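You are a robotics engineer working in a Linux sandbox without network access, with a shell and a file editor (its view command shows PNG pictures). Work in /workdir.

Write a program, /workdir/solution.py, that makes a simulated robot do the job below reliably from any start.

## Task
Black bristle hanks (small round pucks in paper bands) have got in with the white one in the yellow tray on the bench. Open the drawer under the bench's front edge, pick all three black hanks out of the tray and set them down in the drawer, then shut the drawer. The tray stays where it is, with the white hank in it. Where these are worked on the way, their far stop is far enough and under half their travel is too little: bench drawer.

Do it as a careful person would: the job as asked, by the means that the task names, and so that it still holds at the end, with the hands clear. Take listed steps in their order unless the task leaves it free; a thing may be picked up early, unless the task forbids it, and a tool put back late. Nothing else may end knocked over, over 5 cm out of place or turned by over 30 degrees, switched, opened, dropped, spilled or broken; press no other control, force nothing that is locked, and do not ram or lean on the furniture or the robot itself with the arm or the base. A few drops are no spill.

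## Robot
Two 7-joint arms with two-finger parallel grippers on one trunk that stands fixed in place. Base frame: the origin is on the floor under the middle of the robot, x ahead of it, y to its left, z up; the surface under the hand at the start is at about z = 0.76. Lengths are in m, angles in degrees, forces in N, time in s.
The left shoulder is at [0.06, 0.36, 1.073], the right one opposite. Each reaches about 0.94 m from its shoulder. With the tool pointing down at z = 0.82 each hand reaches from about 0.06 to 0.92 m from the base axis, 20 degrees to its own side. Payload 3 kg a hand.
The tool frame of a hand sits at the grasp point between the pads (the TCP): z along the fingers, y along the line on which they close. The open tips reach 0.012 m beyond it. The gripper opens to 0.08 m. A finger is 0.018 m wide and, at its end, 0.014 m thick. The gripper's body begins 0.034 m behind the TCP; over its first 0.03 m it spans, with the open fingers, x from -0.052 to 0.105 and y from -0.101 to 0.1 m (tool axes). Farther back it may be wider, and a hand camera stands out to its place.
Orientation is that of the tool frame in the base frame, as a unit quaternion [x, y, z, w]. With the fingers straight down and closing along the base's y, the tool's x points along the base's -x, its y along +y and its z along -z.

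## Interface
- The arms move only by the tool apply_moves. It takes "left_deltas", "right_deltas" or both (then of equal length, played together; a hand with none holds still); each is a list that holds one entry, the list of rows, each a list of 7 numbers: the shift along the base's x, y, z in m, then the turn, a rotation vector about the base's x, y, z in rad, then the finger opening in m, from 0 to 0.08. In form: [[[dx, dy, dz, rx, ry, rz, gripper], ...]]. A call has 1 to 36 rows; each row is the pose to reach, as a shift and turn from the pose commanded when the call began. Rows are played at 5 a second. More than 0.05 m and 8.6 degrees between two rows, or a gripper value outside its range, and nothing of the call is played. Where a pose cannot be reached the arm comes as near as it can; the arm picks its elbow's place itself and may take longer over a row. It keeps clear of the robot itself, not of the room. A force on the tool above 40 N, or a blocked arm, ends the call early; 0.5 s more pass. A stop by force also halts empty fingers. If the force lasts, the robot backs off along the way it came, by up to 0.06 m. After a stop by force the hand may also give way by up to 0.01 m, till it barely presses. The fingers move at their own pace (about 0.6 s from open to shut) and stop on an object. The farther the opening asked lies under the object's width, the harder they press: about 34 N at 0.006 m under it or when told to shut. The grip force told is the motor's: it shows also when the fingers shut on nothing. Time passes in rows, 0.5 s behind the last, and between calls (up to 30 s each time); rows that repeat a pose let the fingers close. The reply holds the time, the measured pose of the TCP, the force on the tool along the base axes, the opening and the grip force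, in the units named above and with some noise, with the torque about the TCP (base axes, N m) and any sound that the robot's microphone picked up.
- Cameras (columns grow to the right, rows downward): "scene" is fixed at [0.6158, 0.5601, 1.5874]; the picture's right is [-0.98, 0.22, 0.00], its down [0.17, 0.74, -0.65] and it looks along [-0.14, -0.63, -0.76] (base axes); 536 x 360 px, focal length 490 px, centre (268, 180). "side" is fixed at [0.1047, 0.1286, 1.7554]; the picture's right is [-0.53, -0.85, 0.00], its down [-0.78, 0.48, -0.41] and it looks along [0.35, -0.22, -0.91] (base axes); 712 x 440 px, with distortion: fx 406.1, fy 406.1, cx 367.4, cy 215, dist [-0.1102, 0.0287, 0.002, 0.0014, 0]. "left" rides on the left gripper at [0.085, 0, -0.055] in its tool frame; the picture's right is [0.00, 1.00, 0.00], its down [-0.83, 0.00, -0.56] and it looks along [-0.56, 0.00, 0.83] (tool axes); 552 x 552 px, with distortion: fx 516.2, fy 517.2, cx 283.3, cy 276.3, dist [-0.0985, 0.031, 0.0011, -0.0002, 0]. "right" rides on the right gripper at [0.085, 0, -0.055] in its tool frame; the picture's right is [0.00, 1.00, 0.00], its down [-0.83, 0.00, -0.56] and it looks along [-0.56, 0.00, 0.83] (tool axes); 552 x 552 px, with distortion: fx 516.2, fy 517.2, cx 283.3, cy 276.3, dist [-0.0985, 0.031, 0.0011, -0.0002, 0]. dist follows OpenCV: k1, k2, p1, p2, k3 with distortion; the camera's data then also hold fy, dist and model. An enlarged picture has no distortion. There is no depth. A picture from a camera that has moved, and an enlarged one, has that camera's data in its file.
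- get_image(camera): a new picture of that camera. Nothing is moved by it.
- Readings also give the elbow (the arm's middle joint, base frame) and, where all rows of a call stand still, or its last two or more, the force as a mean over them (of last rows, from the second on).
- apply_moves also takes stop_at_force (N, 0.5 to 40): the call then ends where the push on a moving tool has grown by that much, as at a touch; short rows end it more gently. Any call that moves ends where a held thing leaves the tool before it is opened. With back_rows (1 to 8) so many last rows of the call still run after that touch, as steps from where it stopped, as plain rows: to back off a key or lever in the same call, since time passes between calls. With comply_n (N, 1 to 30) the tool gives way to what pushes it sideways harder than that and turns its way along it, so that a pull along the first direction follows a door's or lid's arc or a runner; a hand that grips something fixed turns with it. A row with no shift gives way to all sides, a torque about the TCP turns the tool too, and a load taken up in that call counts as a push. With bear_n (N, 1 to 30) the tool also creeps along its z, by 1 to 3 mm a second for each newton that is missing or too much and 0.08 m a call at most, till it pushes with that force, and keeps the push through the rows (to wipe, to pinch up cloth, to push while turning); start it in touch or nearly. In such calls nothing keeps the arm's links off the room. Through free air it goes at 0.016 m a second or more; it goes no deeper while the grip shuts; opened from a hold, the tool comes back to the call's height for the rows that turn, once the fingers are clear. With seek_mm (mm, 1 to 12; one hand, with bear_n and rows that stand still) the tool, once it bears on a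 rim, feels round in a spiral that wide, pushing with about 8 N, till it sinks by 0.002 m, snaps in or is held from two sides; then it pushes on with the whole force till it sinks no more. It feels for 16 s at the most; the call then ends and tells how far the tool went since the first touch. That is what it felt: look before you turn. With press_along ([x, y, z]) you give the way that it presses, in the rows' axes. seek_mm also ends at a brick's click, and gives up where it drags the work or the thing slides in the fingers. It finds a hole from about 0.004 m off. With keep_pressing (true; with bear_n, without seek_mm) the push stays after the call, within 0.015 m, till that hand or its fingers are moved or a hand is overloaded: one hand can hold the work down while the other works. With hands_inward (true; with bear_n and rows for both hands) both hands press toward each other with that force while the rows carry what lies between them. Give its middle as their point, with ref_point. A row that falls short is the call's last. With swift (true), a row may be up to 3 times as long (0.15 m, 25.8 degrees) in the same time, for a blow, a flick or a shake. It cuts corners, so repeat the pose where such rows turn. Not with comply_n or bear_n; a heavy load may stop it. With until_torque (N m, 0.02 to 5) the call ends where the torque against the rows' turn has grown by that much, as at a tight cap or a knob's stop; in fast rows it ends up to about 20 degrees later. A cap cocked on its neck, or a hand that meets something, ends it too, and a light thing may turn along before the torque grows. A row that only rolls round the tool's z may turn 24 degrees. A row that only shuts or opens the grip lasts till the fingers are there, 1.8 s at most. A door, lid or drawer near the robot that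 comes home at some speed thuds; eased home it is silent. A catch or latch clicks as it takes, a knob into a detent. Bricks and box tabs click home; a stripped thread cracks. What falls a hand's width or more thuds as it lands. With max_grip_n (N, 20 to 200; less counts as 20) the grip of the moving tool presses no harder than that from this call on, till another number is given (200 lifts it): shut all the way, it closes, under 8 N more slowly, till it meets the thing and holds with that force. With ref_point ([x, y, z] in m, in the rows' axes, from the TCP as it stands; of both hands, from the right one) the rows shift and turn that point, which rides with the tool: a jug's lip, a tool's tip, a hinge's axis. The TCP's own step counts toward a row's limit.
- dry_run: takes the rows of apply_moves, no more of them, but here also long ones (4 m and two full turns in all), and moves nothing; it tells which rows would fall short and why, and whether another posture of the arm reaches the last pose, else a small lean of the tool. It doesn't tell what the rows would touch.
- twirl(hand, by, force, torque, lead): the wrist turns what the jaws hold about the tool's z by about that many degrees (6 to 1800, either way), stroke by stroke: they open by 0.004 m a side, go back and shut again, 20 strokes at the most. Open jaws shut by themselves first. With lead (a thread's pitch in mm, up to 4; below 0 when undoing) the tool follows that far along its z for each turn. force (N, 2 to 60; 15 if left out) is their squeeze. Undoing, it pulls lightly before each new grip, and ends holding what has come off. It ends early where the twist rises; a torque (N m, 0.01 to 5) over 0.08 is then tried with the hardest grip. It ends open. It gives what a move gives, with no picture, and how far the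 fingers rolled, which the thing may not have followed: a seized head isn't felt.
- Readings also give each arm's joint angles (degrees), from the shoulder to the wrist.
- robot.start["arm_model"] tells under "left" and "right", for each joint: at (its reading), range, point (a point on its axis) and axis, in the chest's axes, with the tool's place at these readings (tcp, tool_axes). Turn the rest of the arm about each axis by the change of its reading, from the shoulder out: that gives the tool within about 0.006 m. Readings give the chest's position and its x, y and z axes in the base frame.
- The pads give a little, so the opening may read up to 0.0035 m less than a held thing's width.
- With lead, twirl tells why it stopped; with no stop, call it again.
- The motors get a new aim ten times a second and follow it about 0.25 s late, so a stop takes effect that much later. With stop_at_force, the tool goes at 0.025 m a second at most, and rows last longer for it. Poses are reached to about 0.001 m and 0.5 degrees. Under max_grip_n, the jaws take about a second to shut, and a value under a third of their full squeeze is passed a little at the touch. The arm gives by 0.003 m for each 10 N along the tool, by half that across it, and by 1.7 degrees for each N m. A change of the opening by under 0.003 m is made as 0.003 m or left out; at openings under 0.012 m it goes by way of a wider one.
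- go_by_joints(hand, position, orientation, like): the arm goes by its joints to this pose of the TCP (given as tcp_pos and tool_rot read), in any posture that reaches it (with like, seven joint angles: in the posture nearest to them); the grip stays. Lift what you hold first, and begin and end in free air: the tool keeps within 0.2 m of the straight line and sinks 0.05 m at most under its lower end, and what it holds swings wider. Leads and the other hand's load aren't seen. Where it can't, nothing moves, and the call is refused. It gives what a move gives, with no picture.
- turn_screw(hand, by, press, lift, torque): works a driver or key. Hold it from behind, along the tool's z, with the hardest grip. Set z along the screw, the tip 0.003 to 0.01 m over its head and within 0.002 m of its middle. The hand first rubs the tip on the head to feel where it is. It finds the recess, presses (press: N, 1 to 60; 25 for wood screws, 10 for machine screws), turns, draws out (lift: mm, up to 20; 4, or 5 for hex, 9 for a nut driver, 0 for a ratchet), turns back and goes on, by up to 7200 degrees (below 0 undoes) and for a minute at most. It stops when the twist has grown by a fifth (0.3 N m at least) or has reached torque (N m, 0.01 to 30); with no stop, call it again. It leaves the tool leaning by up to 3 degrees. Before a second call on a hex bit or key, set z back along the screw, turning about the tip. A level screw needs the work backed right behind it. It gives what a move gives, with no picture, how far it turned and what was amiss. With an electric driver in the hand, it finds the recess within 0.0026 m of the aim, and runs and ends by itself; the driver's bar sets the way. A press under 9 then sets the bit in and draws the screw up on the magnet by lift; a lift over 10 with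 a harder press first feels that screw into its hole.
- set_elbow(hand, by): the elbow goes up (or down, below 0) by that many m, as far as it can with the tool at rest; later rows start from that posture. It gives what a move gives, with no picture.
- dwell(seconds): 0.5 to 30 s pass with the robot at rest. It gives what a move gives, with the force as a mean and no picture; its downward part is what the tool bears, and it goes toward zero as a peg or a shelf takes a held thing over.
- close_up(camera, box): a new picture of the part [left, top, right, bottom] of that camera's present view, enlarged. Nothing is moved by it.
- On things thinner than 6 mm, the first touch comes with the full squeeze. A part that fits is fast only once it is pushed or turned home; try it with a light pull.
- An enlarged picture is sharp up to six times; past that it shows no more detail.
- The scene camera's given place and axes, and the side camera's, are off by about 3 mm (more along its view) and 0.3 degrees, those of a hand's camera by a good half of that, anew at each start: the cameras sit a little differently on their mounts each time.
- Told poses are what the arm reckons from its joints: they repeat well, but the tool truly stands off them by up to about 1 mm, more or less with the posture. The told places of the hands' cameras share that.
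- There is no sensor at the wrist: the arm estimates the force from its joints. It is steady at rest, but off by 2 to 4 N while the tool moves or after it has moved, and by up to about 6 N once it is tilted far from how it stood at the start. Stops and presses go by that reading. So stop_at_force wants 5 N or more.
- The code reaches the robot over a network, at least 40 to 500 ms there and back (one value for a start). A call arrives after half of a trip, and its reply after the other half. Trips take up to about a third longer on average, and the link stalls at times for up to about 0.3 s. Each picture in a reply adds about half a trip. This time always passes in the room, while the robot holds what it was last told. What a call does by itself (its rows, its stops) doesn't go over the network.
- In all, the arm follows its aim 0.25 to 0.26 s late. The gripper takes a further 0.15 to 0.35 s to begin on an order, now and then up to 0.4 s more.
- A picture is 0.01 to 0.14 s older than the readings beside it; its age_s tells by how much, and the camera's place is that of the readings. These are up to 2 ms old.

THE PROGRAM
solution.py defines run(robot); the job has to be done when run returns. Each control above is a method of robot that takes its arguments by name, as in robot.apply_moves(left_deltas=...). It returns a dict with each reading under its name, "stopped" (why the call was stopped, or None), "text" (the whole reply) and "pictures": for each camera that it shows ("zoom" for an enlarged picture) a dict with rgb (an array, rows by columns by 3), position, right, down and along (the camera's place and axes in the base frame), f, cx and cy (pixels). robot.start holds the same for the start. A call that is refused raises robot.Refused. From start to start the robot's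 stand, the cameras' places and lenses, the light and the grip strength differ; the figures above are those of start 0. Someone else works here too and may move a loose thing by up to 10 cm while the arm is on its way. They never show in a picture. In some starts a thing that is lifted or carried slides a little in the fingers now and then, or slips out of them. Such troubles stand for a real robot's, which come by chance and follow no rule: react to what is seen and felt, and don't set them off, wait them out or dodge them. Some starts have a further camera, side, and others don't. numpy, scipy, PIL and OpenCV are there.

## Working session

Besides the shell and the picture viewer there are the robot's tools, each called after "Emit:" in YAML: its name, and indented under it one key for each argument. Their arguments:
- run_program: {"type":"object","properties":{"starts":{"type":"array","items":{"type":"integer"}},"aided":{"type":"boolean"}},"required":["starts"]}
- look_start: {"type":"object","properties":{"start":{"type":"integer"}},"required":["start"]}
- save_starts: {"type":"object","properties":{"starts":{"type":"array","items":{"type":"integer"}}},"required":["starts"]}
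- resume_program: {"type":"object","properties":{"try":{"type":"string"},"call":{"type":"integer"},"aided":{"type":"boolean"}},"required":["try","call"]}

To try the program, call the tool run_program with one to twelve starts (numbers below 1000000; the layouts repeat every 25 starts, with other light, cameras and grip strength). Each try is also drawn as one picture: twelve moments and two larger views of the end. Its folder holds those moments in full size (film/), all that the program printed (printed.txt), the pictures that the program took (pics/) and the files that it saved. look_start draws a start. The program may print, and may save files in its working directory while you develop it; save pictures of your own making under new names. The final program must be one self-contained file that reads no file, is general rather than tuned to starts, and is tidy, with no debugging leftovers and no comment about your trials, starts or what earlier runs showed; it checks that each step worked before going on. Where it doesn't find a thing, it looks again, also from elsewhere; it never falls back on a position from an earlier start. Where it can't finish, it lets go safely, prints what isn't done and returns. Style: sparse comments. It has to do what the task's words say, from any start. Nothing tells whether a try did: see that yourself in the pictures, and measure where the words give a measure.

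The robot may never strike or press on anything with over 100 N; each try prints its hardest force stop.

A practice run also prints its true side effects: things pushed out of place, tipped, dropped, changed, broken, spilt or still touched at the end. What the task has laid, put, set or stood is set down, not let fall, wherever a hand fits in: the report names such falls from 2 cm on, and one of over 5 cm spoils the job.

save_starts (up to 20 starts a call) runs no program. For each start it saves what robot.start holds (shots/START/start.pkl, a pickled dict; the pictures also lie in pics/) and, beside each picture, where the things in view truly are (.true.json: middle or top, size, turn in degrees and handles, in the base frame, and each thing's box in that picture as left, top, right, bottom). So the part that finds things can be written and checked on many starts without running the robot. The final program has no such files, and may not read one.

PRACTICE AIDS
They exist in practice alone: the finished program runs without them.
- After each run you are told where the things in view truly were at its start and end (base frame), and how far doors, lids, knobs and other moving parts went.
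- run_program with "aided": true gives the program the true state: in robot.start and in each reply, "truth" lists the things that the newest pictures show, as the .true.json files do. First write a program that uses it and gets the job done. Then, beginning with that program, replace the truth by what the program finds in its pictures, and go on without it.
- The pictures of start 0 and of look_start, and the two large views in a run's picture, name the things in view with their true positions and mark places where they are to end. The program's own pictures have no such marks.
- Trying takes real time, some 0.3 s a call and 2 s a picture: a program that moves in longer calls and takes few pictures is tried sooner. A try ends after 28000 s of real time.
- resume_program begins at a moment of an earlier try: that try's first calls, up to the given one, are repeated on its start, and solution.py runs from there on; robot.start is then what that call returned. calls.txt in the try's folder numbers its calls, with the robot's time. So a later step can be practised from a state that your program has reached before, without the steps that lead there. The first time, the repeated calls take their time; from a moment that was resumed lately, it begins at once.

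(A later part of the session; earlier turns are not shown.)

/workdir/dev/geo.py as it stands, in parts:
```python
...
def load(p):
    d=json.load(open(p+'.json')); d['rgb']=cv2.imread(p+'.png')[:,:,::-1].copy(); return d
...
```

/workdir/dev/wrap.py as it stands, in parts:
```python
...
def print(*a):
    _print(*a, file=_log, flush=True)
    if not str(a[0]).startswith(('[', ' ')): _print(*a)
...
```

Emit:
run_program:
  starts: [0,1,2,3,4,5]
  aided: true

```text
start 0: the program ran to its end; ended at 279 s after 116 calls; force stops 0; side effects: none; picture: runs/008_start0/film.png
truly, at the start (base frame, m): bench drawer middle [0.658, -0.07, 0.669], slid to 0.0 (shut 0.0, open 0.25); black bristle hank middle [0.705, -0.056, 0.778], turned -90.0 degrees; black bristle hank middle [0.705, 0.028, 0.778], turned -90.0 degrees; black bristle hank middle [0.805, -0.056, 0.778], turned -90.0 degrees; paper band middle [0.705, 0.028, 0.778], turned -90.0 degrees; paper band middle [0.705, -0.056, 0.778], turned -90.0 degrees; yellow hank tray middle [0.753, -0.014, 0.782], turned -90.0 degrees; bristle hank middle [0.805, 0.028, 0.778], turned -90.0 degrees; paper band middle [0.805, 0.028, 0.778], turned -90.0 degrees; dotted arm cloth middle [0.86, -0.292, 0.766], its own corners [[0.797, -0.159, 0.763], [0.825, -0.431, 0.763], [0.83, -0.432, 0.769], [0.803, -0.161, 0.769]], 53% lying open; blue rod lock knob middle [0.969, 0.264, 0.996], turned to -0.0 degrees (shut 0.0, open 120.0); paper band middle [0.805, -0.056, 0.778], turned -90.0 degrees; taped feeder weight middle [0.995, 0.215, 1.162], slid to 0.0494 (shut 0.05, open 0.158); black feeder lever middle [0.922, 0.264, 0.831], turned to -0.0 degrees (shut 0.0, open 8.0); bristle hank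 middle [0.85, 0.322, 0.774], turned -20.0 degrees; paper band middle [0.85, 0.322, 0.774], turned -20.0 degrees
truly, at the end (base frame, m): bench drawer middle [0.658, -0.07, 0.669], slid to -0.0 (shut 0.0, open 0.25); black bristle hank middle [0.662, -0.146, 0.662], turned -134.0 degrees; black bristle hank middle [0.662, -0.025, 0.662], turned -80.0 degrees; black bristle hank middle [0.714, -0.07, 0.662], turned -50.0 degrees
truly, parts that move: bench drawer slides from 0 (shut) to 250 (open) mm: 0 at the start, 0 to 233.3 on the way, -0 at the end; blue rod lock knob turns from 0 (shut) to 120 (open) degrees: -0 at the start, -0 to -0 on the way, -0 at the end; taped feeder weight slides from 50 (shut) to 158 (open) mm: 49.4 at the start, 49.4 to 49.4 on the way, 49.4 at the end; black feeder lever turns from 0 (shut) to 8 (open) degrees: -0 at the start, -0 to -0 on the way, -0 at the end; picker slide slides from 0 (shut) to 22 (open) mm: -0 at the start, -0 to -0 on the way, -0 at the end; white clamp lever turns from 0 (shut) to 60 (open) degrees: 0 at the start, 0 to 0 on the way, 0 at the end
cpu 3.5

start 1: the program ran to its end; ended at 266 s after 119 calls; force stops 0; side effects: none; picture: runs/008_start1/film.png
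truly, at the start (base frame, m): bench drawer middle [0.658, 0.03, 0.669], slid to 0.0 (shut 0.0, open 0.25); black bristle hank middle [0.705, 0.044, 0.778], turned -90.0 degrees; black bristle hank middle [0.705, 0.128, 0.778], turned -90.0 degrees; black bristle hank middle [0.805, 0.044, 0.778], turned -90.0 degrees; dotted arm cloth middle [0.86, -0.192, 0.766], its own corners [[0.797, -0.059, 0.763], [0.825, -0.331, 0.763], [0.83, -0.332, 0.769], [0.803, -0.061, 0.769]], 53% lying open; paper band middle [0.705, 0.044, 0.778], turned -90.0 degrees; paper band middle [0.705, 0.128, 0.778], turned -90.0 degrees; hairpin wire middle [0.939, -0.178, 0.76], turned -81.0 degrees; hairpin wire middle [0.94, -0.171, 0.762], turned -83.0 degrees; hairpin wire middle [0.944, -0.17, 0.763], turned -81.0 degrees; hairpin wire middle [0.952, -0.181, 0.767], turned -82.0 degrees; hairpin wire middle [0.946, -0.166, 0.764], turned -84.0 degrees; hairpin wire middle [0.951, -0.171, 0.765], turned -82.0 degrees; hairpin wire middle [0.954, -0.176, 0.766], turned -85.0 degrees; hairpin wire middle [0.95, -0.167, 0.76], turned -82.0 degrees; paper band middle [0.805, 0.044, 0.778], turned -90.0 degrees
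truly, at the end (base frame, m): bench drawer middle [0.658, 0.03, 0.669], slid to 0.0 (shut 0.0, open 0.25); black bristle hank middle [0.651, 0.105, 0.662], turned -115.0 degrees; black bristle hank middle [0.664, -0.045, 0.662], turned -75.0 degrees; black bristle hank middle [0.714, 0.06, 0.662], turned -45.0 degrees
truly, parts that move: bench drawer slides from 0 (shut) to 250 (open) mm: 0 at the start, 0 to 233.7 on the way, 0 at the end; blue rod lock knob turns from 0 (shut) to 120 (open) degrees: -0 at the start, -0 to -0 on the way, -0 at the end; taped feeder weight slides from 50 (shut) to 158 (open) mm: 49.4 at the start, 49.4 to 49.4 on the way, 49.4 at the end; black feeder lever turns from 0 (shut) to 8 (open) degrees: -0 at the start, -0 to -0 on the way, -0 at the end; picker slide slides from 0 (shut) to 22 (open) mm: -0 at the start, -0 to -0 on the way, -0 at the end; white clamp lever turns from 0 (shut) to 60 (open) degrees: 0 at the start, 0 to 0 on the way, 0 at the end
cpu 3.5

start 2: the program crashed; ended at 318 s after 137 calls; force stops 0; side effects: none; picture: runs/008_start2/film.png
truly, at the start (base frame, m): bench drawer middle [0.658, -0.02, 0.669], slid to 0.0 (shut 0.0, open 0.25); black bristle hank middle [0.705, -0.006, 0.778], turned -90.0 degrees; black bristle hank middle [0.705, 0.078, 0.778], turned -90.0 degrees; black bristle hank middle [0.805, -0.006, 0.778], turned -90.0 degrees; paper band middle [0.705, -0.006, 0.778], turned -90.0 degrees; paper band middle [0.705, 0.078, 0.778], turned -90.0 degrees; yellow hank tray middle [0.753, 0.036, 0.782], turned -90.0 degrees; dotted arm cloth middle [0.86, -0.242, 0.766], its own corners [[0.797, -0.109, 0.763], [0.825, -0.381, 0.763], [0.83, -0.382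, 0.769], [0.803, -0.111, 0.769]], 53% lying open; paper band middle [0.805, -0.006, 0.778], turned -90.0 degrees; bristle hank middle [0.805, 0.078, 0.778], turned -90.0 degrees; paper band middle [0.805, 0.078, 0.778], turned -90.0 degrees; bristle hank middle [0.85, 0.372, 0.774], turned -20.0 degrees; paper band middle [0.85, 0.372, 0.774], turned -20.0 degrees
truly, at the end (base frame, m): bench drawer middle [0.539, -0.02, 0.669], slid to 0.1186 (shut 0.0, open 0.25); black bristle hank middle [0.556, -0.094, 0.662], turned -135.0 degrees; black bristle hank middle [0.545, 0.026, 0.662], turned -80.0 degrees; black bristle hank middle [0.496, -0.078, 0.662], turned 35.0 degrees; paper band middle [0.496, -0.078, 0.662], turned 35.0 degrees; paper band middle [0.545, 0.026, 0.662], turned -80.0 degrees; yellow hank tray middle [0.753, 0.036, 0.782], turned -90.0 degrees; paper band middle [0.556, -0.094, 0.662], turned -135.0 degrees; bristle hank middle [0.805, 0.078, 0.778], turned -90.0 degrees; paper band middle [0.805, 0.078, 0.778], turned -90.0 degrees
truly, parts that move: bench drawer slides from 0 (shut) to 250 (open) mm: 0 at the start, 0 to 233.3 on the way, 118.6 at the end; black feeder lever turns from 0 (shut) to 8 (open) degrees: -0 at the start, -0 to -0 on the way, -0 at the end; picker slide slides from 0 (shut) to 22 (open) mm: -0 at the start, -0 to -0 on the way, -0 at the end; white clamp lever turns from 0 (shut) to 60 (open) degrees: 0 at the start, 0 to 0 on the way, 0 at the end
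Shutting the drawer: the fingers missed the handle
Shutting the drawer: the right hand was stopped: stopped in row 5 (right hand): the arm was blocked (arm near the robot's body); the commanded pose is now the measured one
Shutting the drawer: the right hand was stopped: stopped in row 4 (right hand): the arm was blocked (arm near the robot's body); the commanded pose is now the measured one
Shutting the drawer: the right hand was stopped: stopped in row 3 (right hand): the arm was blocked (arm near the robot's body); the commanded pose is now the measured one
cpu 3.7
Traceback (most recent call last):
  File "solution.py", line 830, in run
    _run(spy)
    ~~~~^^^^^
  File "solution.py", line 793, in run
    Job(robot).do()
    ~~~~~~~~~~~~~^^
  File "solution.py", line 788, in do
    self.shut_drawer()
    ~~~~~~~~~~~~~~~~^^
  File "solution.py", line 695, in shut_drawer
    raise Trouble("the drawer did not shut")
<run_path>.Trouble: the drawer did not shut

start 3: the program ran to its end; ended at 333 s after 129 calls; force stops 0; side effects: none; picture: runs/008_start3/film.png
truly, at the start (base frame, m): bench drawer middle [0.658, -0.07, 0.669], slid to 0.0 (shut 0.0, open 0.25); black bristle hank middle [0.705, -0.056, 0.778], turned -90.0 degrees; black bristle hank middle [0.705, 0.028, 0.778], turned -90.0 degrees; black bristle hank middle [0.805, -0.056, 0.778], turned -90.0 degrees; paper band middle [0.705, 0.028, 0.778], turned -90.0 degrees; paper band middle [0.705, -0.056, 0.778], turned -90.0 degrees; yellow hank tray middle [0.753, -0.014, 0.782], turned -90.0 degrees; bristle hank middle [0.805, 0.028, 0.778], turned -90.0 degrees; paper band middle [0.805, 0.028, 0.778], turned -90.0 degrees; paper band middle [0.805, -0.056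, 0.778], turned -90.0 degrees; taped feeder weight middle [0.995, 0.215, 1.162], slid to 0.0494 (shut 0.05, open 0.158); black feeder lever middle [0.922, 0.264, 0.831], turned to -0.0 degrees (shut 0.0, open 8.0); dotted arm cloth middle [0.86, -0.292, 0.766], its own corners [[0.797, -0.159, 0.763], [0.825, -0.431, 0.763], [0.83, -0.432, 0.769], [0.803, -0.161, 0.769]], 53% lying open; bristle hank middle [0.85, 0.322, 0.774], turned -20.0 degrees; paper band middle [0.85, 0.322, 0.774], turned -20.0 degrees
truly, at the end (base frame, m): bench drawer middle [0.658, -0.07, 0.669], slid to 0.0 (shut 0.0, open 0.25); black bristle hank middle [0.649, 0.005, 0.662], turned -120.0 degrees; black bristle hank middle [0.662, -0.145, 0.662], turned -80.0 degrees; black bristle hank middle [0.699, -0.055, 0.662], turned -70.0 degrees
truly, parts that move: bench drawer slides from 0 (shut) to 250 (open) mm: 0 at the start, 0 to 234.9 on the way, 0 at the end; taped feeder weight slides from 50 (shut) to 158 (open) mm: 49.4 at the start, 49.4 to 49.4 on the way, 49.4 at the end; black feeder lever turns from 0 (shut) to 8 (open) degrees: -0 at the start, -0 to -0 on the way, -0 at the end; picker slide slides from 0 (shut) to 22 (open) mm: -0 at the start, -0 to -0 on the way, -0 at the end; white clamp lever turns from 0 (shut) to 60 (open) degrees: 0 at the start, 0 to 0 on the way, 0 at the end
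Moving a hank: the right hand was stopped: stopped in row 6 (right hand): the held thing left the tool; the commanded pose is now the measured one
cpu 4.1

start 4: the program ran to its end; ended at 300 s after 119 calls; force stops 0; side effects: none; picture: runs/008_start4/film.png
truly, at the start (base frame, m): bench drawer middle [0.658, 0.03, 0.669], slid to 0.0 (shut 0.0, open 0.25); black bristle hank middle [0.705, 0.044, 0.778], turned -90.0 degrees; black bristle hank middle [0.705, 0.128, 0.778], turned -90.0 degrees; black bristle hank middle [0.805, 0.044, 0.778], turned -90.0 degrees; paper band middle [0.705, 0.044, 0.778], turned -90.0 degrees; yellow hank tray middle [0.753, 0.086, 0.782], turned -90.0 degrees; paper band middle [0.805, 0.044, 0.778], turned -90.0 degrees; paper band middle [0.705, 0.128, 0.778], turned -90.0 degrees; dotted arm cloth middle [0.86, -0.192, 0.766], its own corners [[0.797, -0.059, 0.763], [0.825, -0.331, 0.763], [0.83, -0.332, 0.769], [0.803, -0.061, 0.769]], 53% lying open; bristle hank middle [0.805, 0.128, 0.778], turned -90.0 degrees; paper band middle [0.805, 0.128, 0.778], turned -90.0 degrees
truly, at the end (base frame, m): bench drawer middle [0.658, 0.03, 0.669], slid to 0.0 (shut 0.0, open 0.25); black bristle hank middle [0.649, 0.103, 0.662], turned -115.0 degrees; black bristle hank middle [0.661, -0.046, 0.662], turned -75.0 degrees; black bristle hank middle [0.711, 0.058, 0.662], turned -45.0 degrees
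truly, parts that move: bench drawer slides from 0 (shut) to 250 (open) mm: 0 at the start, 0 to 236.1 on the way, 0 at the end; blue rod lock knob turns from 0 (shut) to 120 (open) degrees: -0 at the start, -0 to -0 on the way, -0 at the end; taped feeder weight slides from 50 (shut) to 158 (open) mm: 49.4 at the start, 49.4 to 49.4 on the way, 49.4 at the end; black feeder lever turns from 0 (shut) to 8 (open) degrees: -0 at the start, -0 to -0 on the way, -0 at the end; picker slide slides from 0 (shut) to 22 (open) mm: -0 at the start, -0 to -0 on the way, -0 at the end; white clamp lever turns from 0 (shut) to 60 (open) degrees: 0 at the start, 0 to 0 on the way, 0 at the end
cpu 3.7

start 5: the program ran to its end; ended at 278 s after 116 calls; force stops 1, the hardest at 40 N; side effects: none; picture: runs/008_start5/film.png
truly, at the start (base frame, m): bench drawer middle [0.658, -0.02, 0.669], slid to 0.0 (shut 0.0, open 0.25); black bristle hank middle [0.705, -0.006, 0.778], turned -90.0 degrees; black bristle hank middle [0.705, 0.078, 0.778], turned -90.0 degrees; black bristle hank middle [0.805, -0.006, 0.778], turned -90.0 degrees; paper band middle [0.705, 0.078, 0.778], turned -90.0 degrees; paper band middle [0.705, -0.006, 0.778], turned -90.0 degrees; yellow hank tray middle [0.753, 0.036, 0.782], turned -90.0 degrees; bristle hank middle [0.805, 0.078, 0.778], turned -90.0 degrees; paper band middle [0.805, 0.078, 0.778], turned -90.0 degrees; paper band middle [0.805, -0.006, 0.778], turned -90.0 degrees; blue rod lock knob middle [0.969, 0.314, 0.996], turned to -0.0 degrees (shut 0.0, open 120.0); bristle hank middle [0.85, 0.372, 0.774], turned -20.0 degrees; paper band middle [0.85, 0.372, 0.774], turned -20.0 degrees; black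 feeder lever middle [0.922, 0.314, 0.831], turned to -0.0 degrees (shut 0.0, open 8.0); dotted arm cloth middle [0.86, -0.242, 0.766], its own corners [[0.797, -0.109, 0.763], [0.825, -0.381, 0.763], [0.83, -0.382, 0.769], [0.803, -0.111, 0.769]], 53% lying open
truly, at the end (base frame, m): bench drawer middle [0.658, -0.02, 0.669], slid to -0.0 (shut 0.0, open 0.25); black bristle hank middle [0.661, 0.053, 0.662], turned -105.0 degrees; black bristle hank middle [0.661, -0.096, 0.662], turned -80.0 degrees; black bristle hank middle [0.698, -0.036, 0.662], turned -125.0 degrees
truly, parts that move: bench drawer slides from 0 (shut) to 250 (open) mm: 0 at the start, 0 to 234.9 on the way, -0 at the end; blue rod lock knob turns from 0 (shut) to 120 (open) degrees: -0 at the start, -0 to -0 on the way, -0 at the end; black feeder lever turns from 0 (shut) to 8 (open) degrees: -0 at the start, -0 to -0 on the way, -0 at the end; taped feeder weight slides from 50 (shut) to 158 (open) mm: 49.4 at the start, 49.4 to 49.4 on the way, 49.4 at the end; picker slide slides from 0 (shut) to 22 (open) mm: -0 at the start, -0 to -0 on the way, -0 at the end; white clamp lever turns from 0 (shut) to 60 (open) degrees: 0 at the start, 0 to 0 on the way, 0 at the end
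cpu 3.5
```

```bash
cd /workdir; c(){ cut -c1-300; }; echo "== 2"; grep -n "" runs/008_start2/log.txt | sed -n '/^[0-9]*:\[95\]/,$p' | cut -d: -f2- | c | head -40; echo "== 5"; grep -B6 -A4 "STOP" runs/008_start5/log.txt | grep -B6 -A4 "above\|40" | c | head -10;  grep "STOP" runs/008_start5/log.txt | c
```

```text
== 2
[95] image right #20
   drawer out 0.2316
[96] t=204.8 r n=31 {} p=[0.2833, -0.0186, 0.8898] F=[1.8, 0.2, 0.7] w=0.0 g=27.7 q=[-62, 7, 116, 154, -13, 29, -113] 
[97] t=207.0 r n=8 {} p=[0.2829, -0.0184, 0.7549] F=[0.6, -0.3, 1.4] w=0.0 g=27.5 q=[-80, -28, 148, 146, 59, 16, -166] 
[98] t=209.3 r n=5 {'stop_at_force': 10} p=[0.2832, -0.0183, 0.7154] F=[1.2, 0.7, 1.4] w=0.0 g=27.7 q=[-76, -38, 147, 140, 76, 20, -178] 
[99] t=215.1 r n=8 {'stop_at_force': 25} p=[0.4053, -0.0184, 0.7153] F=[-6.0, 1.3, 3.6] w=0.0 g=28.1 q=[-87, -47, 141, 128, 68, 29, -182] 
[100] t=216.6 r n=5 {} p=[0.3951, -0.019, 0.7153] F=[0.2, -1.1, 2.8] w=0.0 g=28.1 q=[-86, -46, 141, 130, 69, 28, -182] 
[101] t=219.4 r n=11 {} p=[0.3945, -0.0194, 0.8899] F=[-0.5, -0.4, 2.1] w=0.0 g=27.9 q=[-58, -23, 106, 139, 37, 39, -160] 
[102] t=226.2 r n=31 {} p=[0.485, -0.0189, 1.0153] F=[-0.4, -0.2, 0.7] w=0.0796 g=0.1 q=[-81, -54, 92, 101, 55, 104, 0] 
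[103] image right #21
      truth [('bench', 0.539, -0.02, 0.669, None), ('black', 0.496, -0.078, 0.662, 0), ('black', 0.545, 0.026, 0.662, 0), ('black', 0.556, -0.094, 0.662, 0)]
   drawer out 0.1169
[104] t=232.6 r n=26 {} p=[0.3612, -0.0188, 0.8899] F=[-0.8, 1.9, 2.7] w=0.0274 g=0.1 q=[-33, -54, 110, 158, 31, -5, -31] 
[105] t=235.7 r n=9 {} p=[0.3617, -0.0186, 0.7288] F=[-1.2, -0.8, 1.6] w=0.0274 g=0.1 q=[-49, -73, 129, 147, 5, -16, 8] 
[106] t=238.1 r n=4 {'stop_at_force': 12} p=[0.3621, -0.0186, 0.6997] F=[0.2, 0.6, 1.5] w=0.0274 g=0.0 q=[-49, -79, 129, 144, -4, -16, 20] 
[107] t=238.9 r n=4 {'stop_at_force': 10} p=[0.3621, -0.0186, 0.6992] F=[0.2, -0.7, 3.2] w=0.0274 g=0.1 q=[-49, -79, 129, 144, -4, -16, 21] STOP stopped in row 1 (right hand): the arm was blocked (arm near the robot's body); the commanded pose is now the measured one
[108] t=240.9 r n=3 {'max_grip_n': 30} p=[0.362, -0.0185, 0.6992] F=[0.0, -0.6, 2.9] w=0.0 g=27.8 q=[-49, -79, 129, 144, -4, -16, 21] 
[109] t=242.4 r n=3 {} p=[0.362, -0.0185, 0.6992] F=[0.0, -0.5, 3.0] w=0.0281 g=0.0 q=[-49, -79, 129, 144, -4, -16, 21] 
[110] t=244.2 r n=6 {} p=[0.3395, -0.0187, 0.7165] F=[2.0, 2.3, 2.2] w=0.0281 g=0.1 q=[-45, -75, 128, 148, -4, -14, 20] 
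[111] t=247.0 r n=11 {} p=[0.3398, -0.0183, 0.89] F=[2.0, 1.8, 0.8] w=0.0281 g=0.1 q=[-28, -52, 99, 161, -12, -3, 4] 
Shutting the drawer: the fingers missed the handle
[112] t=252.8 r n=26 {} p=[0.4879, -0.0189, 1.0153] F=[-1.3, -0.7, 1.2] w=0.0795 g=0.1 q=[-89, -30, 112, 103, 36, 89, 12] 
[113] image right #22
   drawer out 0.1168
[114] t=258.8 r n=26 {} p=[0.3614, -0.0198, 0.8898] F=[-0.2, 2.1, 1.2] w=0.0285 g=0.1 q=[-33, -53, 100, 159, -13, -5, 3] 
[115] t=261.2 r n=9 {} p=[0.3615, -0.0181, 0.7294] F=[-0.8, 0.9, 1.0] w=0.0285 g=0.1 q=[-48, -74, 126, 147, -5, -15, 18] 
[116] t=263.3 r n=5 {'stop_at_force': 12} p=[0.3616, -0.0195, 0.7043] F=[-0.5, -0.2, 1.2] w=0.0285 g=0.1 q=[-49, -78, 128, 145, -4, -16, 20] STOP stopped in row 5 (right hand): the arm was blocked (arm near the robot's body); the commanded pose is now the measured one
[117] t=264.5 r n=3 {} p=[0.3615, -0.0194, 0.7043] F=[-0.4, -0.1, 1.3] w=0.0285 g=0.0 q=[-49, -78, 128, 145, -4, -16, 20] 
[118] t=266.2 r n=6 {} p=[0.3392, -0.0195, 0.7216] F=[1.0, 1.3, 2.0] w=0.0285 g=0.1 q=[-44, -74, 127, 148, -4, -14, 20] 
[119] t=269.0 r n=11 {} p=[0.3396, -0.0198, 0.8892] F=[-0.5, -0.3, 0.5] w=0.0285 g=0.0 q=[-27, -52, 99, 161, -12, -3, 4] 
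Shutting the drawer: the right hand was stopped: stopped in row 5 (right hand): the arm was blocked (arm near the robot's body); the commanded pose is now the measured one
[120] t=274.8 r n=26 {} p=[0.4874, -0.0187, 1.0161] F=[0.3, -0.6, 1.8] w=0.08 g=0.0 q=[-89, -31, 112, 103, 36, 90, 12] 
[121] image right #23
   drawer out 0.1167
[122] t=280.7 r n=26 {} p=[0.3624, -0.0186, 0.8895] F=[1.1, 0.2, -0.1] w=0.0282 g=0.1 q=[-33, -53, 100, 159, -12, -5, 2] 
[123] t=283.1 r n=9 {} p=[0.3616, -0.0188, 0.7295] F=[-1.0, 1.0, 3.2] w=0.0282 g=0.1 q=[-48, -74, 126, 147, -4, -15, 17] 
[124] t=284.8 r n=5 {'stop_at_force': 12} p=[0.361, -0.0186, 0.7069] F=[1.2, 0.1, 1.8] w=0.0282 g=0.0 q=[-49, -77, 128, 145, -3, -16, 19] STOP stopped in row 4 (right hand): the arm was blocked (arm near the robot's body); the commanded pose is now the measured one
[125] t=286.0 r n=3 {} p=[0.3611, -0.0186, 0.7068] F=[1.3, 0.2, 1.5] w=0.0282 g=0.0 q=[-49, -77, 128, 145, -3, -16, 19] 
[126] t=287.7 r n=6 {} p=[0.3391, -0.0187, 0.7242] F=[2.0, 0.6, 1.2] w=0.0282 g=0.0 q=[-44, -74, 127, 149, -3, -13, 19] 
[127] t=290.3 r n=10 {} p=[0.3387, -0.019, 0.89] F=[1.3, 0.7, 0.5] w=0.0282 g=0.1 q=[-27, -52, 99, 161, -11, -2, 3] 
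== 5
   edge None bar [ 0.50331294 -0.02100112  0.68      ] [ 0.41675603 -0.02029408  0.98939607]
   drawer Drawer(home=array([ 0.50234575, -0.02099159,  0.68345717]), yaw=np.float64(-0.0015681760957493426), edge=np.float64(0.027902273547037223), out=0.0)
[19] t=40.3 r n=26 {} p=[0.4782, -0.0208, 0.8901] F=[0.9, -0.6, 2.7] w=0.0281 g=0.1 q=[31, 12, 12, 137, -108, 36, 51] 
[20] t=42.8 r n=9 {} p=[0.4783, -0.0213, 0.7322] F=[-0.3, -0.6, 2.4] w=0.0281 g=0.0 q=[33, 37, 11, 128, -124, 47, 68] 
[21] t=44.9 r n=4 {'stop_at_force': 12} p=[0.4775, -0.0207, 0.703] F=[0.2, 0.9, 3.2] w=0.0281 g=0.1 q=[34, 42, 11, 125, -126, 49, 71] 
[22] t=47.0 r n=4 {'stop_at_force': 10} p=[0.5001, -0.0212, 0.6851] F=[-0.8, -0.6, 4.0] w=0.0281 g=0.0 q=[32, 46, 10, 120, -128, 48, 70] 
[23] t=48.2 r n=3 {'max_grip_n': 30} p=[0.4983, -0.0212, 0.6834] F=[-0.7, 0.0, 3.0] w=0.0099 g=33.7 q=[32, 46, 10, 121, -128, 48, 70] STOP stopped in row 1 (right hand): the force on the tool passed its limit at 40 N (the readings are from after the stop); the commanded pose is now the measured one
[24] t=54.3 r n=8 {'stop_at_force': 25} p=[0.3708, -0.0213, 0.6836] F=[4.8, 2.2, 2.2] w=0.0099 g=33.1 q=[39, 43, 16, 134, -121, 59, 78] 
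[25] t=56.4 r n=3 {} p=[0.3707, -0.0213, 0.6836] F=[0.2, -0.6, 2.2] w=0.0278 g=0.1 q=[39, 43, 16, 134, -121, 59, 78] 
[26] t=58.3 r n=6 {} p=[0.3463, -0.0216, 0.7006] F=[0.6, -0.2, 1.7] w=0.0278 g=0.1 q=[40, 39, 18, 138, -118, 60, 78] 
[23] t=48.2 r n=3 {'max_grip_n': 30} p=[0.4983, -0.0212, 0.6834] F=[-0.7, 0.0, 3.0] w=0.0099 g=33.7 q=[32, 46, 10, 121, -128, 48, 70] STOP stopped in row 1 (right hand): the force on the tool passed its limit at 40 N (the readings are from after the stop); the commanded pose is now the measured one
[52] t=118.4 r n=23 {'stop_at_force': 6} p=[0.4276, -0.0959, 0.6712] F=[-0.1, -0.3, 1.0] w=0.0542 g=32.7 q=[27, 40, 8, 135, 19, 7, 54] STOP stopped in row 15 (right hand): the force on the tool changed by as much as was asked; the commanded pose now lies on the row's line, as far along as the tool g
[70] t=157.5 r n=24 {'stop_at_force': 6} p=[0.4269, 0.0544, 0.671] F=[0.1, 0.1, 1.5] w=0.0542 g=33.2 q=[40, 48, 6, 112, -8, 27, 17] STOP stopped in row 16 (right hand): the force on the tool changed by as much as was asked; the commanded pose now lies on the row's line, as far along as the tool got
[88] t=196.9 r n=23 {'stop_at_force': 6} p=[0.464, -0.0356, 0.6707] F=[0.6, -0.5, 2.3] w=0.0542 g=33.3 q=[46, 46, -8, 130, -13, -7, 35] STOP stopped in row 16 (right hand): the force on the tool changed by as much as was asked; the commanded pose now lies on the row's line, as far along as the tool 
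```

```bash
cd /workdir; c(){ cut -c1-360; }; echo "== 3"; grep -B8 -A22 "left the tool" runs/008_start3/log.txt | c | sed 's/ q=\[[^]]*\]//' | head -50; grep -h "camera shift\|drawer Drawer" runs/008*/log.txt
```

```text
== 3
   set-down [ 0.465 -0.055  0.678] -25.0 room 0.0136
[78] t=191.9 r n=12 {} p=[0.8019, -0.0541, 0.8894] F=[-2.5, 0.8, 1.5] w=0.066 g=0.0 
[79] t=193.8 r n=5 {} p=[0.8033, -0.0551, 0.8575] F=[0.6, 2.7, 0.5] w=0.066 g=0.0 
[80] image right #18
   close [([0.8042, -0.0558], True, [24.81, 71.0, 0.03, 4.64, 0.01, -0.05, -0.33])]
[81] t=196.2 r n=4 {} p=[0.8041, -0.0545, 0.8317] F=[-0.3, 0.7, 1.6] w=0.066 g=0.0 
[82] t=199.1 r n=5 {'stop_at_force': 9} p=[0.8036, -0.0547, 0.787] F=[-0.7, 1.5, 2.9] w=0.066 g=0.0 
[83] t=201.5 r n=3 {'max_grip_n': 35} p=[0.804, -0.0557, 0.787] F=[-0.7, 1.9, 2.5] w=0.0542 g=38.1 
[84] t=203.6 r n=7 {} p=[0.8031, -0.0553, 0.8417] F=[-1.1, 1.5, 1.2] w=0.0 g=0.1 STOP stopped in row 6 (right hand): the held thing left the tool; the commanded pose is now the measured one
Moving a hank: the right hand was stopped: stopped in row 6 (right hand): the held thing left the tool; the commanded pose is now the measured one
[85] t=205.7 r n=3 {} p=[0.8031, -0.0554, 0.8419] F=[0.0, 2.6, 0.7] w=0.066 g=0.1 
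[86] t=207.8 r n=6 {} p=[0.8033, -0.0555, 0.8897] F=[-0.7, 2.2, -0.5] w=0.066 g=0.2 
[87] t=212.0 r n=16 {} p=[0.4169, -0.0701, 1.0171] F=[-0.9, 0.6, -0.6] w=0.0801 g=0.3 
[88] image right #19
      truth [('black', 0.806, -0.055, 0.778, 0)]
   drawer out 0.2339
   in drawer [([0.413, 0.005], True, [25.25, 72.0, 0.05, 4.46, 0.04, -0.04, -0.7]), ([0.426, -0.144], True, [25.22, 71.0, 0.04, 4.38, 0.02, -0.05, -0.49]), ([0.463, 0.078], False, [25.53, 67.0, 0.02, 5.41, 0.03, -0.01, 0.35])] [([0.414, 0.006], [0.029, 0.027]), ([0.428, -0.145], [0.028, 0.028]), ([0.465, 0.08], [0.031, 0.027])]
[89] t=215.5 r n=9 {} p=[0.6475, -0.0125, 1.0353] F=[-2.2, 1.3, 2.1] w=0.0801 g=0.0 
[90] image right #20
   tray Tray(centre=array([ 0.75299996, -0.01350001,  0.76      ]), half=array([0.1085, 0.0945]), yaw=0.0) [([0.8041, 0.028], False, [25.39, 68.0, 0.01, 5.49, -0.01, -0.04, 0.48]), ([0.8045, -0.0537], True, [24.97, 71.0, 0.04, 4.44, 0.03, -0.05, -0.42])]
   grasp right -45.0 16.0 0.008 room 0.008138525
   set-down [ 0.464 -0.055  0.678] -25.0 room 0.0139
[91] t=219.8 r n=12 {} p=[0.8035, -0.0536, 0.8896] F=[-1.1, 2.3, 1.9] w=0.066 g=0.0 
[92] t=221.7 r n=5 {} p=[0.804, -0.0528, 0.8568] F=[-0.2, 1.3, 1.8] w=0.066 g=0.0 
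[93] image right #21
   close [([0.805, -0.0544], True, [24.84, 67.0, 0.03, 4.65, 0.01, -0.05, -0.36])]
[94] t=224.0 r n=4 {} p=[0.8046, -0.0538, 0.8323] F=[-0.6, 1.2, 0.1] w=0.066 g=0.1 
[95] t=226.9 r n=5 {'stop_at_force': 9} p=[0.8044, -0.0541, 0.7866] F=[-0.8, 1.0, 1.5] w=0.066 g=0.2 
[96] t=229.4 r n=3 {'max_grip_n': 35} p=[0.8043, -0.0541, 0.7868] F=[0.3, 0.8, 1.7] w=0.0537 g=38.3 
[97] t=231.7 r n=7 {} p=[0.8044, -0.0536, 0.8465] F=[1.3, 0.6, -1.5] w=0.0537 g=38.2 
[98] t=235.6 r n=15 {} p=[0.4634, -0.0546, 0.8459] F=[2.3, 1.3, -0.7] w=0.0537 g=38.0 
[99] t=238.3 r n=9 {} p=[0.4639, -0.0544, 0.7334] F=[-0.7, 2.2, 0.6] w=0.0537 g=38.0 
   camera shift right [-1.4  1.6]
   drawer Drawer(home=array([ 0.50295956, -0.07049231,  0.68155257]), yaw=np.float64(-0.002594590370515768), edge=np.float64(0.028961078306638112), out=0.0)
   camera shift left [0.2 0.2]
   drawer Drawer(home=array([0.50272727, 0.03055418, 0.67737697]), yaw=np.float64(-0.06945532296870516), edge=np.float64(0.028904057334990168), out=0.0)
   camera shift right [-0.5 -0.1]
   drawer Drawer(home=array([ 0.5026932 , -0.01900056,  0.68011069]), yaw=np.float64(-0.1062344697876809), edge=np.float64(0.028932059568541238), out=0.0)
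   camera shift right [ 0.4 -1.6]
   drawer Drawer(home=array([ 0.50174328, -0.07001007,  0.68188779]), yaw=np.float64(0.0007870117419009749), edge=np.float64(0.028019511238178946), out=0.0)
   camera shift left [-0.6  0.8]
   drawer Drawer(home=array([0.50188114, 0.02833306, 0.67957463]), yaw=np.float64(0.008836244673177488), edge=np.float64(0.029332764082632946), out=0.0)
   camera shift right [-0.6  1.1]
   drawer Drawer(home=array([ 0.50234575, -0.02099159,  0.68345717]), yaw=np.float64(-0.0015681760957493426), edge=np.float64(0.027902273547037223), out=0.0)
```

```bash
cd /workdir; for s in 2; do grep -E "^\[.* p=|grasp|set-down" runs/008_start$s/log.txt | sed -E 's/ t=[0-9.]+//; s/ F=\[[^]]*\]//; s/ n=[0-9]+ \{[^}]*\}//; s/ w=.* q=/ /; s/STOP.*//' | awk 'NR%2==0 || /grasp|set-down/' | head -60; done; python3 - <<'E'
import pickle
st=pickle.load(open('/workdir/shots/0/start.pkl','rb'))
print(st['arm_model']['right']['range'], st['arm_model']['left']['range'])
E
for s in 0 1 3 4 5; do echo $s; grep -E "stop_at_force': (25|10)" runs/008_start$s/log.txt | sed -E 's/ t=[0-9.]+//; s/ F=\[[^]]*\]//; s/ n=[0-9]+ \{[^}]*\}//; s/ w=.* q=/ /; s/STOP.*//' | tail -4; done
```

```text
[2] r p=[0.6448, 0.0001, 1.035] [23, 26, 10, 87, -5, 66, 34] 
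[6] r p=[0.7053, -0.0042, 0.8619] [27, 47, 2, 78, -2, 54, 70] 
[10] r p=[0.705, -0.0033, 0.8616] [28, 47, 1, 78, -1, 54, 69] 
[13] r p=[0.6029, 0.0383, 1.0112] [22, 45, 15, 59, 5, 99, 35] 
[17] r p=[0.4671, -0.0188, 0.9016] [19, 23, 17, 112, 9, 68, 30] 
[20] r p=[0.478, -0.0188, 0.7288] [36, 38, 8, 127, -124, 46, 70] 
[22] r p=[0.5009, -0.0191, 0.6822] [35, 46, 8, 120, -128, 46, 72] 
[24] r p=[0.3743, -0.019, 0.6816] [42, 43, 14, 133, -120, 57, 79] 
[26] r p=[0.3485, -0.0192, 0.6995] [43, 39, 16, 137, -118, 59, 79] 
[28] r p=[0.4829, -0.0194, 1.0153] [22, 14, 13, 106, 10, 79, 31] 
[31] r p=[0.4629, -0.0184, 0.7546] [31, 32, 7, 128, -11, 19, 48] 
[33] r p=[0.3386, -0.019, 0.7161] [46, 31, 2, 143, -11, 5, 59] 
[35] r p=[0.3476, -0.0193, 0.8899] [38, 1, 11, 147, 0, 30, 50] 
[38] r p=[0.4184, -0.0188, 1.0148] [31, 5, 6, 118, 14, 76, 32] 
   grasp right 50.0 -8.0 0.008 room 0.007765656
   set-down [ 0.442 -0.094  0.676] 5.0 room 0.0181
[42] r p=[0.7061, -0.0033, 0.89] [24, 51, 8, 65, -9, 71, -16] 
[45] r p=[0.7055, -0.0049, 0.8324] [24, 55, 7, 66, -10, 65, -16] 
[47] r p=[0.7053, -0.0048, 0.7869] [24, 60, 7, 64, -10, 62, -15] 
[49] r p=[0.4418, -0.0937, 0.8461] [26, 12, 7, 139, 3, 34, 25] 
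[51] r p=[0.4416, -0.0939, 0.6872] [29, 38, 4, 132, 3, 15, 24] 
[53] r p=[0.4415, -0.0939, 0.6711] [28, 41, 4, 131, 3, 15, 24] 
[55] r p=[0.4417, -0.0942, 0.8897] [26, 6, 6, 138, 5, 41, 24] 
[58] r p=[0.6502, 0.0377, 1.0356] [29, 31, 5, 78, -3, 69, 35] 
   grasp right -50.0 -12.0 0.008 room 0.00845224
   set-down [0.429 0.026 0.676] -40.0 room 0.0161
[61] r p=[0.7064, 0.0779, 0.8566] [30, 60, 2, 54, 10, 66, 77] 
[64] r p=[0.7053, 0.0782, 0.7866] [30, 68, 2, 51, 10, 62, 76] 
[66] r p=[0.7055, 0.0781, 0.8455] [30, 61, 2, 54, 10, 65, 76] 
[68] r p=[0.4299, 0.0263, 0.7308] [34, 37, 9, 124, 17, 21, 66] 
[70] r p=[0.4301, 0.0259, 0.6709] [34, 46, 10, 120, 17, 15, 65] 
[72] r p=[0.4299, 0.0254, 0.7059] [34, 40, 9, 123, 17, 18, 65] 
[74] r p=[0.4192, -0.0181, 1.0153] [28, 5, 10, 118, 14, 75, 32] 
   grasp right 60.0 16.0 0.005 room 0.0050202487
   set-down [ 0.379 -0.079  0.676] 185.0 room 0.0094
[78] r p=[0.8045, -0.0053, 0.8894] [13, 60, 17, 57, -7, 51, -34] 
[81] r p=[0.8042, -0.006, 0.8342] [13, 65, 17, 57, -7, 46, -35] 
[83] r p=[0.8043, -0.0056, 0.7904] [14, 70, 16, 53, -7, 44, -36] 
[85] r p=[0.3796, -0.0788, 0.8484] [-27, 22, 62, 142, -17, 42, -134] 
[87] r p=[0.3799, -0.0784, 0.6898] [-3, 45, 32, 133, -40, 27, -121] 
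[89] r p=[0.3801, -0.0784, 0.6747] [-2, 47, 31, 131, -41, 27, -121] 
[91] r p=[0.3797, -0.0785, 0.8888] [-37, 16, 74, 141, -10, 48, -139] 
[94] r p=[0.4173, -0.019, 1.0157] [-84, -10, 119, 118, 22, 78, 26] 
[97] r p=[0.2829, -0.0184, 0.7549] [-80, -28, 148, 146, 59, 16, -166] 
[99] r p=[0.4053, -0.0184, 0.7153] [-87, -47, 141, 128, 68, 29, -182] 
[101] r p=[0.3945, -0.0194, 0.8899] [-58, -23, 106, 139, 37, 39, -160] 
[104] r p=[0.3612, -0.0188, 0.8899] [-33, -54, 110, 158, 31, -5, -31] 
[106] r p=[0.3621, -0.0186, 0.6997] [-49, -79, 129, 144, -4, -16, 20] 
[108] r p=[0.362, -0.0185, 0.6992] [-49, -79, 129, 144, -4, -16, 21] 
[110] r p=[0.3395, -0.0187, 0.7165] [-45, -75, 128, 148, -4, -14, 20] 
[112] r p=[0.4879, -0.0189, 1.0153] [-89, -30, 112, 103, 36, 89, 12] 
[115] r p=[0.3615, -0.0181, 0.7294] [-48, -74, 126, 147, -5, -15, 18] 
[117] r p=[0.3615, -0.0194, 0.7043] [-49, -78, 128, 145, -4, -16, 20] 
[119] r p=[0.3396, -0.0198, 0.8892] [-27, -52, 99, 161, -12, -3, 4] 
[122] r p=[0.3624, -0.0186, 0.8895] [-33, -53, 100, 159, -12, -5, 2] 
[124] r p=[0.361, -0.0186, 0.7069] [-49, -77, 128, 145, -3, -16, 19] 
[126] r p=[0.3391, -0.0187, 0.7242] [-44, -74, 127, 149, -3, -13, 19] 
[128] r p=[0.4889, -0.0185, 1.015] [-89, -31, 113, 103, 36, 90, 12] 
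[131] r p=[0.3613, -0.0186, 0.7286] [-48, -74, 126, 147, -3, -16, 17] 
[133] r p=[0.3615, -0.019, 0.7072] [-49, -78, 128, 145, -2, -16, 18] 
[[-164.0, 164.0], [-99.0, 99.0], [-164.0, 164.0], [6.0, 174.0], [-164.0, 164.0], [-33.0, 179.0], [-209.0, 119.0]] [[-164.0, 164.0], [-99.0, 99.0], [-164.0, 164.0], [6.0, 174.0], [-164.0, 164.0], [-33.0, 179.0], [-209.0, 119.0]]
0
[98] r p=[0.2827, -0.0701, 0.7167] [54, 28, 0, 155, 9, -4, -135] 
[99] r p=[0.4048, -0.0704, 0.7165] [43, 32, -1, 141, 5, 6, -144] 
[107] r p=[0.3814, -0.0706, 0.6834] [56, 40, -2, 138, -125, 49, 89] 
[109] r p=[0.49, -0.0705, 0.6818] [49, 44, -7, 125, -133, 41, 85] 
1
[101] l p=[0.2819, 0.031, 0.7125] [57, 30, 0, 150, 12, 0, -133] 
[102] l p=[0.4045, 0.0312, 0.7123] [47, 34, -2, 136, 8, 9, -142] 
[110] l p=[0.3827, 0.0304, 0.6793] [69, 43, -11, 132, -118, 42, 89] 
[112] l p=[0.4895, 0.0304, 0.6795] [61, 48, -15, 120, -126, 35, 86] 
3
[111] r p=[0.2804, -0.07, 0.7168] [55, 28, 3, 154, 28, -3, -149] 
[112] r p=[0.4047, -0.0704, 0.7168] [49, 32, -5, 140, 21, 7, -156] 
[120] r p=[0.38, -0.0701, 0.6838] [70, 41, -14, 137, -123, 42, 94] 
[122] r p=[0.4896, -0.0701, 0.6833] [62, 46, -19, 124, -131, 34, 92] 
4
[101] l p=[0.2785, 0.0283, 0.7154] [60, 29, 0, 150, 15, 0, -135] 
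[102] l p=[0.4034, 0.0287, 0.7141] [49, 34, -3, 136, 11, 9, -144] 
[110] l p=[0.3795, 0.0283, 0.681] [73, 43, -14, 132, -117, 40, 90] 
[112] l p=[0.4884, 0.0282, 0.6815] [64, 48, -19, 119, -124, 32, 87] 
5
[98] r p=[0.2791, -0.0211, 0.7184] [55, 29, 0, 149, -4, 1, -119] 
[99] r p=[0.4045, -0.0208, 0.7184] [41, 34, 2, 135, -6, 10, -130] 
[107] r p=[0.3805, -0.021, 0.6854] [56, 41, 0, 133, -119, 49, 83] 
[109] r p=[0.4893, -0.0213, 0.6833] [49, 46, -4, 120, -125, 40, 78] 
```

```bash
cd /workdir; grep -h -B1 "heard" runs/008*/log.txt | sed 's/ q=\[[^]]*\]//' | cut -c1-200; grep -h "stop_at_force': 12" runs/008*/log.txt | grep "n=15" | sed 's/ q=\[[^]]*\]//' | cut -c1-160; grep -h "drawer out" runs/008*/log.txt | tr '\n' ' '
```

```text
[109] t=257.9 r n=7 {'stop_at_force': 25} p=[0.49, -0.0705, 0.6818] F=[-5.2, -1.0, 0.5] w=0.0099 g=28.1 
[110] t=261.6 r n=15 {'stop_at_force': 12} p=[0.4994, -0.0708, 0.6819] F=[-15.3, -4.3, 0.1] w=0.0099 g=28.0  heard: thud
--
[112] t=245.9 l n=7 {'stop_at_force': 25} p=[0.4895, 0.0304, 0.6795] F=[-6.0, 2.3, 2.5] w=0.0099 g=31.0 
[113] t=249.5 l n=15 {'stop_at_force': 12} p=[0.5027, 0.0304, 0.6795] F=[-8.8, 4.1, 3.2] w=0.0099 g=30.8  heard: thud
--
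[122] t=311.1 r n=7 {'stop_at_force': 25} p=[0.4896, -0.0701, 0.6833] F=[-2.3, 2.7, 1.3] w=0.0099 g=31.2 
[123] t=315.1 r n=15 {'stop_at_force': 12} p=[0.4989, -0.07, 0.6833] F=[-0.8, 2.3, 2.8] w=0.0099 g=31.4 STOP stopped in row 15 (right hand): the force on the tool changed by as much as was asked; the 
[110] t=261.6 r n=15 {'stop_at_force': 12} p=[0.4994, -0.0708, 0.6819] F=[-15.3, -4.3, 0.1] w=0.0099 g=28.0  heard: thud
[113] t=249.5 l n=15 {'stop_at_force': 12} p=[0.5027, 0.0304, 0.6795] F=[-8.8, 4.1, 3.2] w=0.0099 g=30.8  heard: thud
[123] t=315.1 r n=15 {'stop_at_force': 12} p=[0.4989, -0.07, 0.6833] F=[-0.8, 2.3, 2.8] w=0.0099 g=31.4 STOP stopped in row 15 (right hand): the force on the to
[113] t=282.2 l n=15 {'stop_at_force': 12} p=[0.5014, 0.0282, 0.6817] F=[-7.2, 1.0, 1.3] w=0.0098 g=24.6 
[110] t=261.8 r n=15 {'stop_at_force': 12} p=[0.4986, -0.0211, 0.6833] F=[-14.3, -1.0, 2.3] w=0.0099 g=33.0 
   drawer out 0.1241    drawer out 0.2318    drawer out 0.2322    drawer out 0.2326    drawer out 0.2321    drawer out 0.2321    drawer out 0.2322    drawer out 0.1191    drawer out 0.0004    drawer out 0.1268    drawer out 0.2323    drawer out 0.2332    drawer out 0.2325    drawer out 0.2327    drawer out 0.233    drawer out 0.233    drawer out 0.118    drawer out 0.0007    drawer out 0.1244    drawer out 0.2318    drawer out 0.2325    drawer out 0.2325    drawer out 0.2326    drawer out 0.233    drawer out 0.2316    drawer out 0.1169    drawer out 0.1168    drawer out 0.1167    drawer out 0.117    drawer out 0.1172    drawer out 0.126    drawer out 0.2337    drawer out 0.2335    drawer out 0.2336    drawer out 0.2334    drawer out 0.2339    drawer out 0.2337    drawer out 0.2333    drawer out 0.1192    drawer out -0.0005    drawer out 0.1267    drawer out 0.235    drawer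 out 0.2354    drawer out 0.2358    drawer out 0.2355    drawer out 0.2356    drawer out 0.2354    drawer out 0.1203    drawer out -0.0001    drawer out 0.127    drawer out 0.2354    drawer out 0.2347    drawer out 0.2349    drawer out 0.2347    drawer out 0.2347    drawer out 0.2348    drawer out 0.1196    drawer out 0.0 
```

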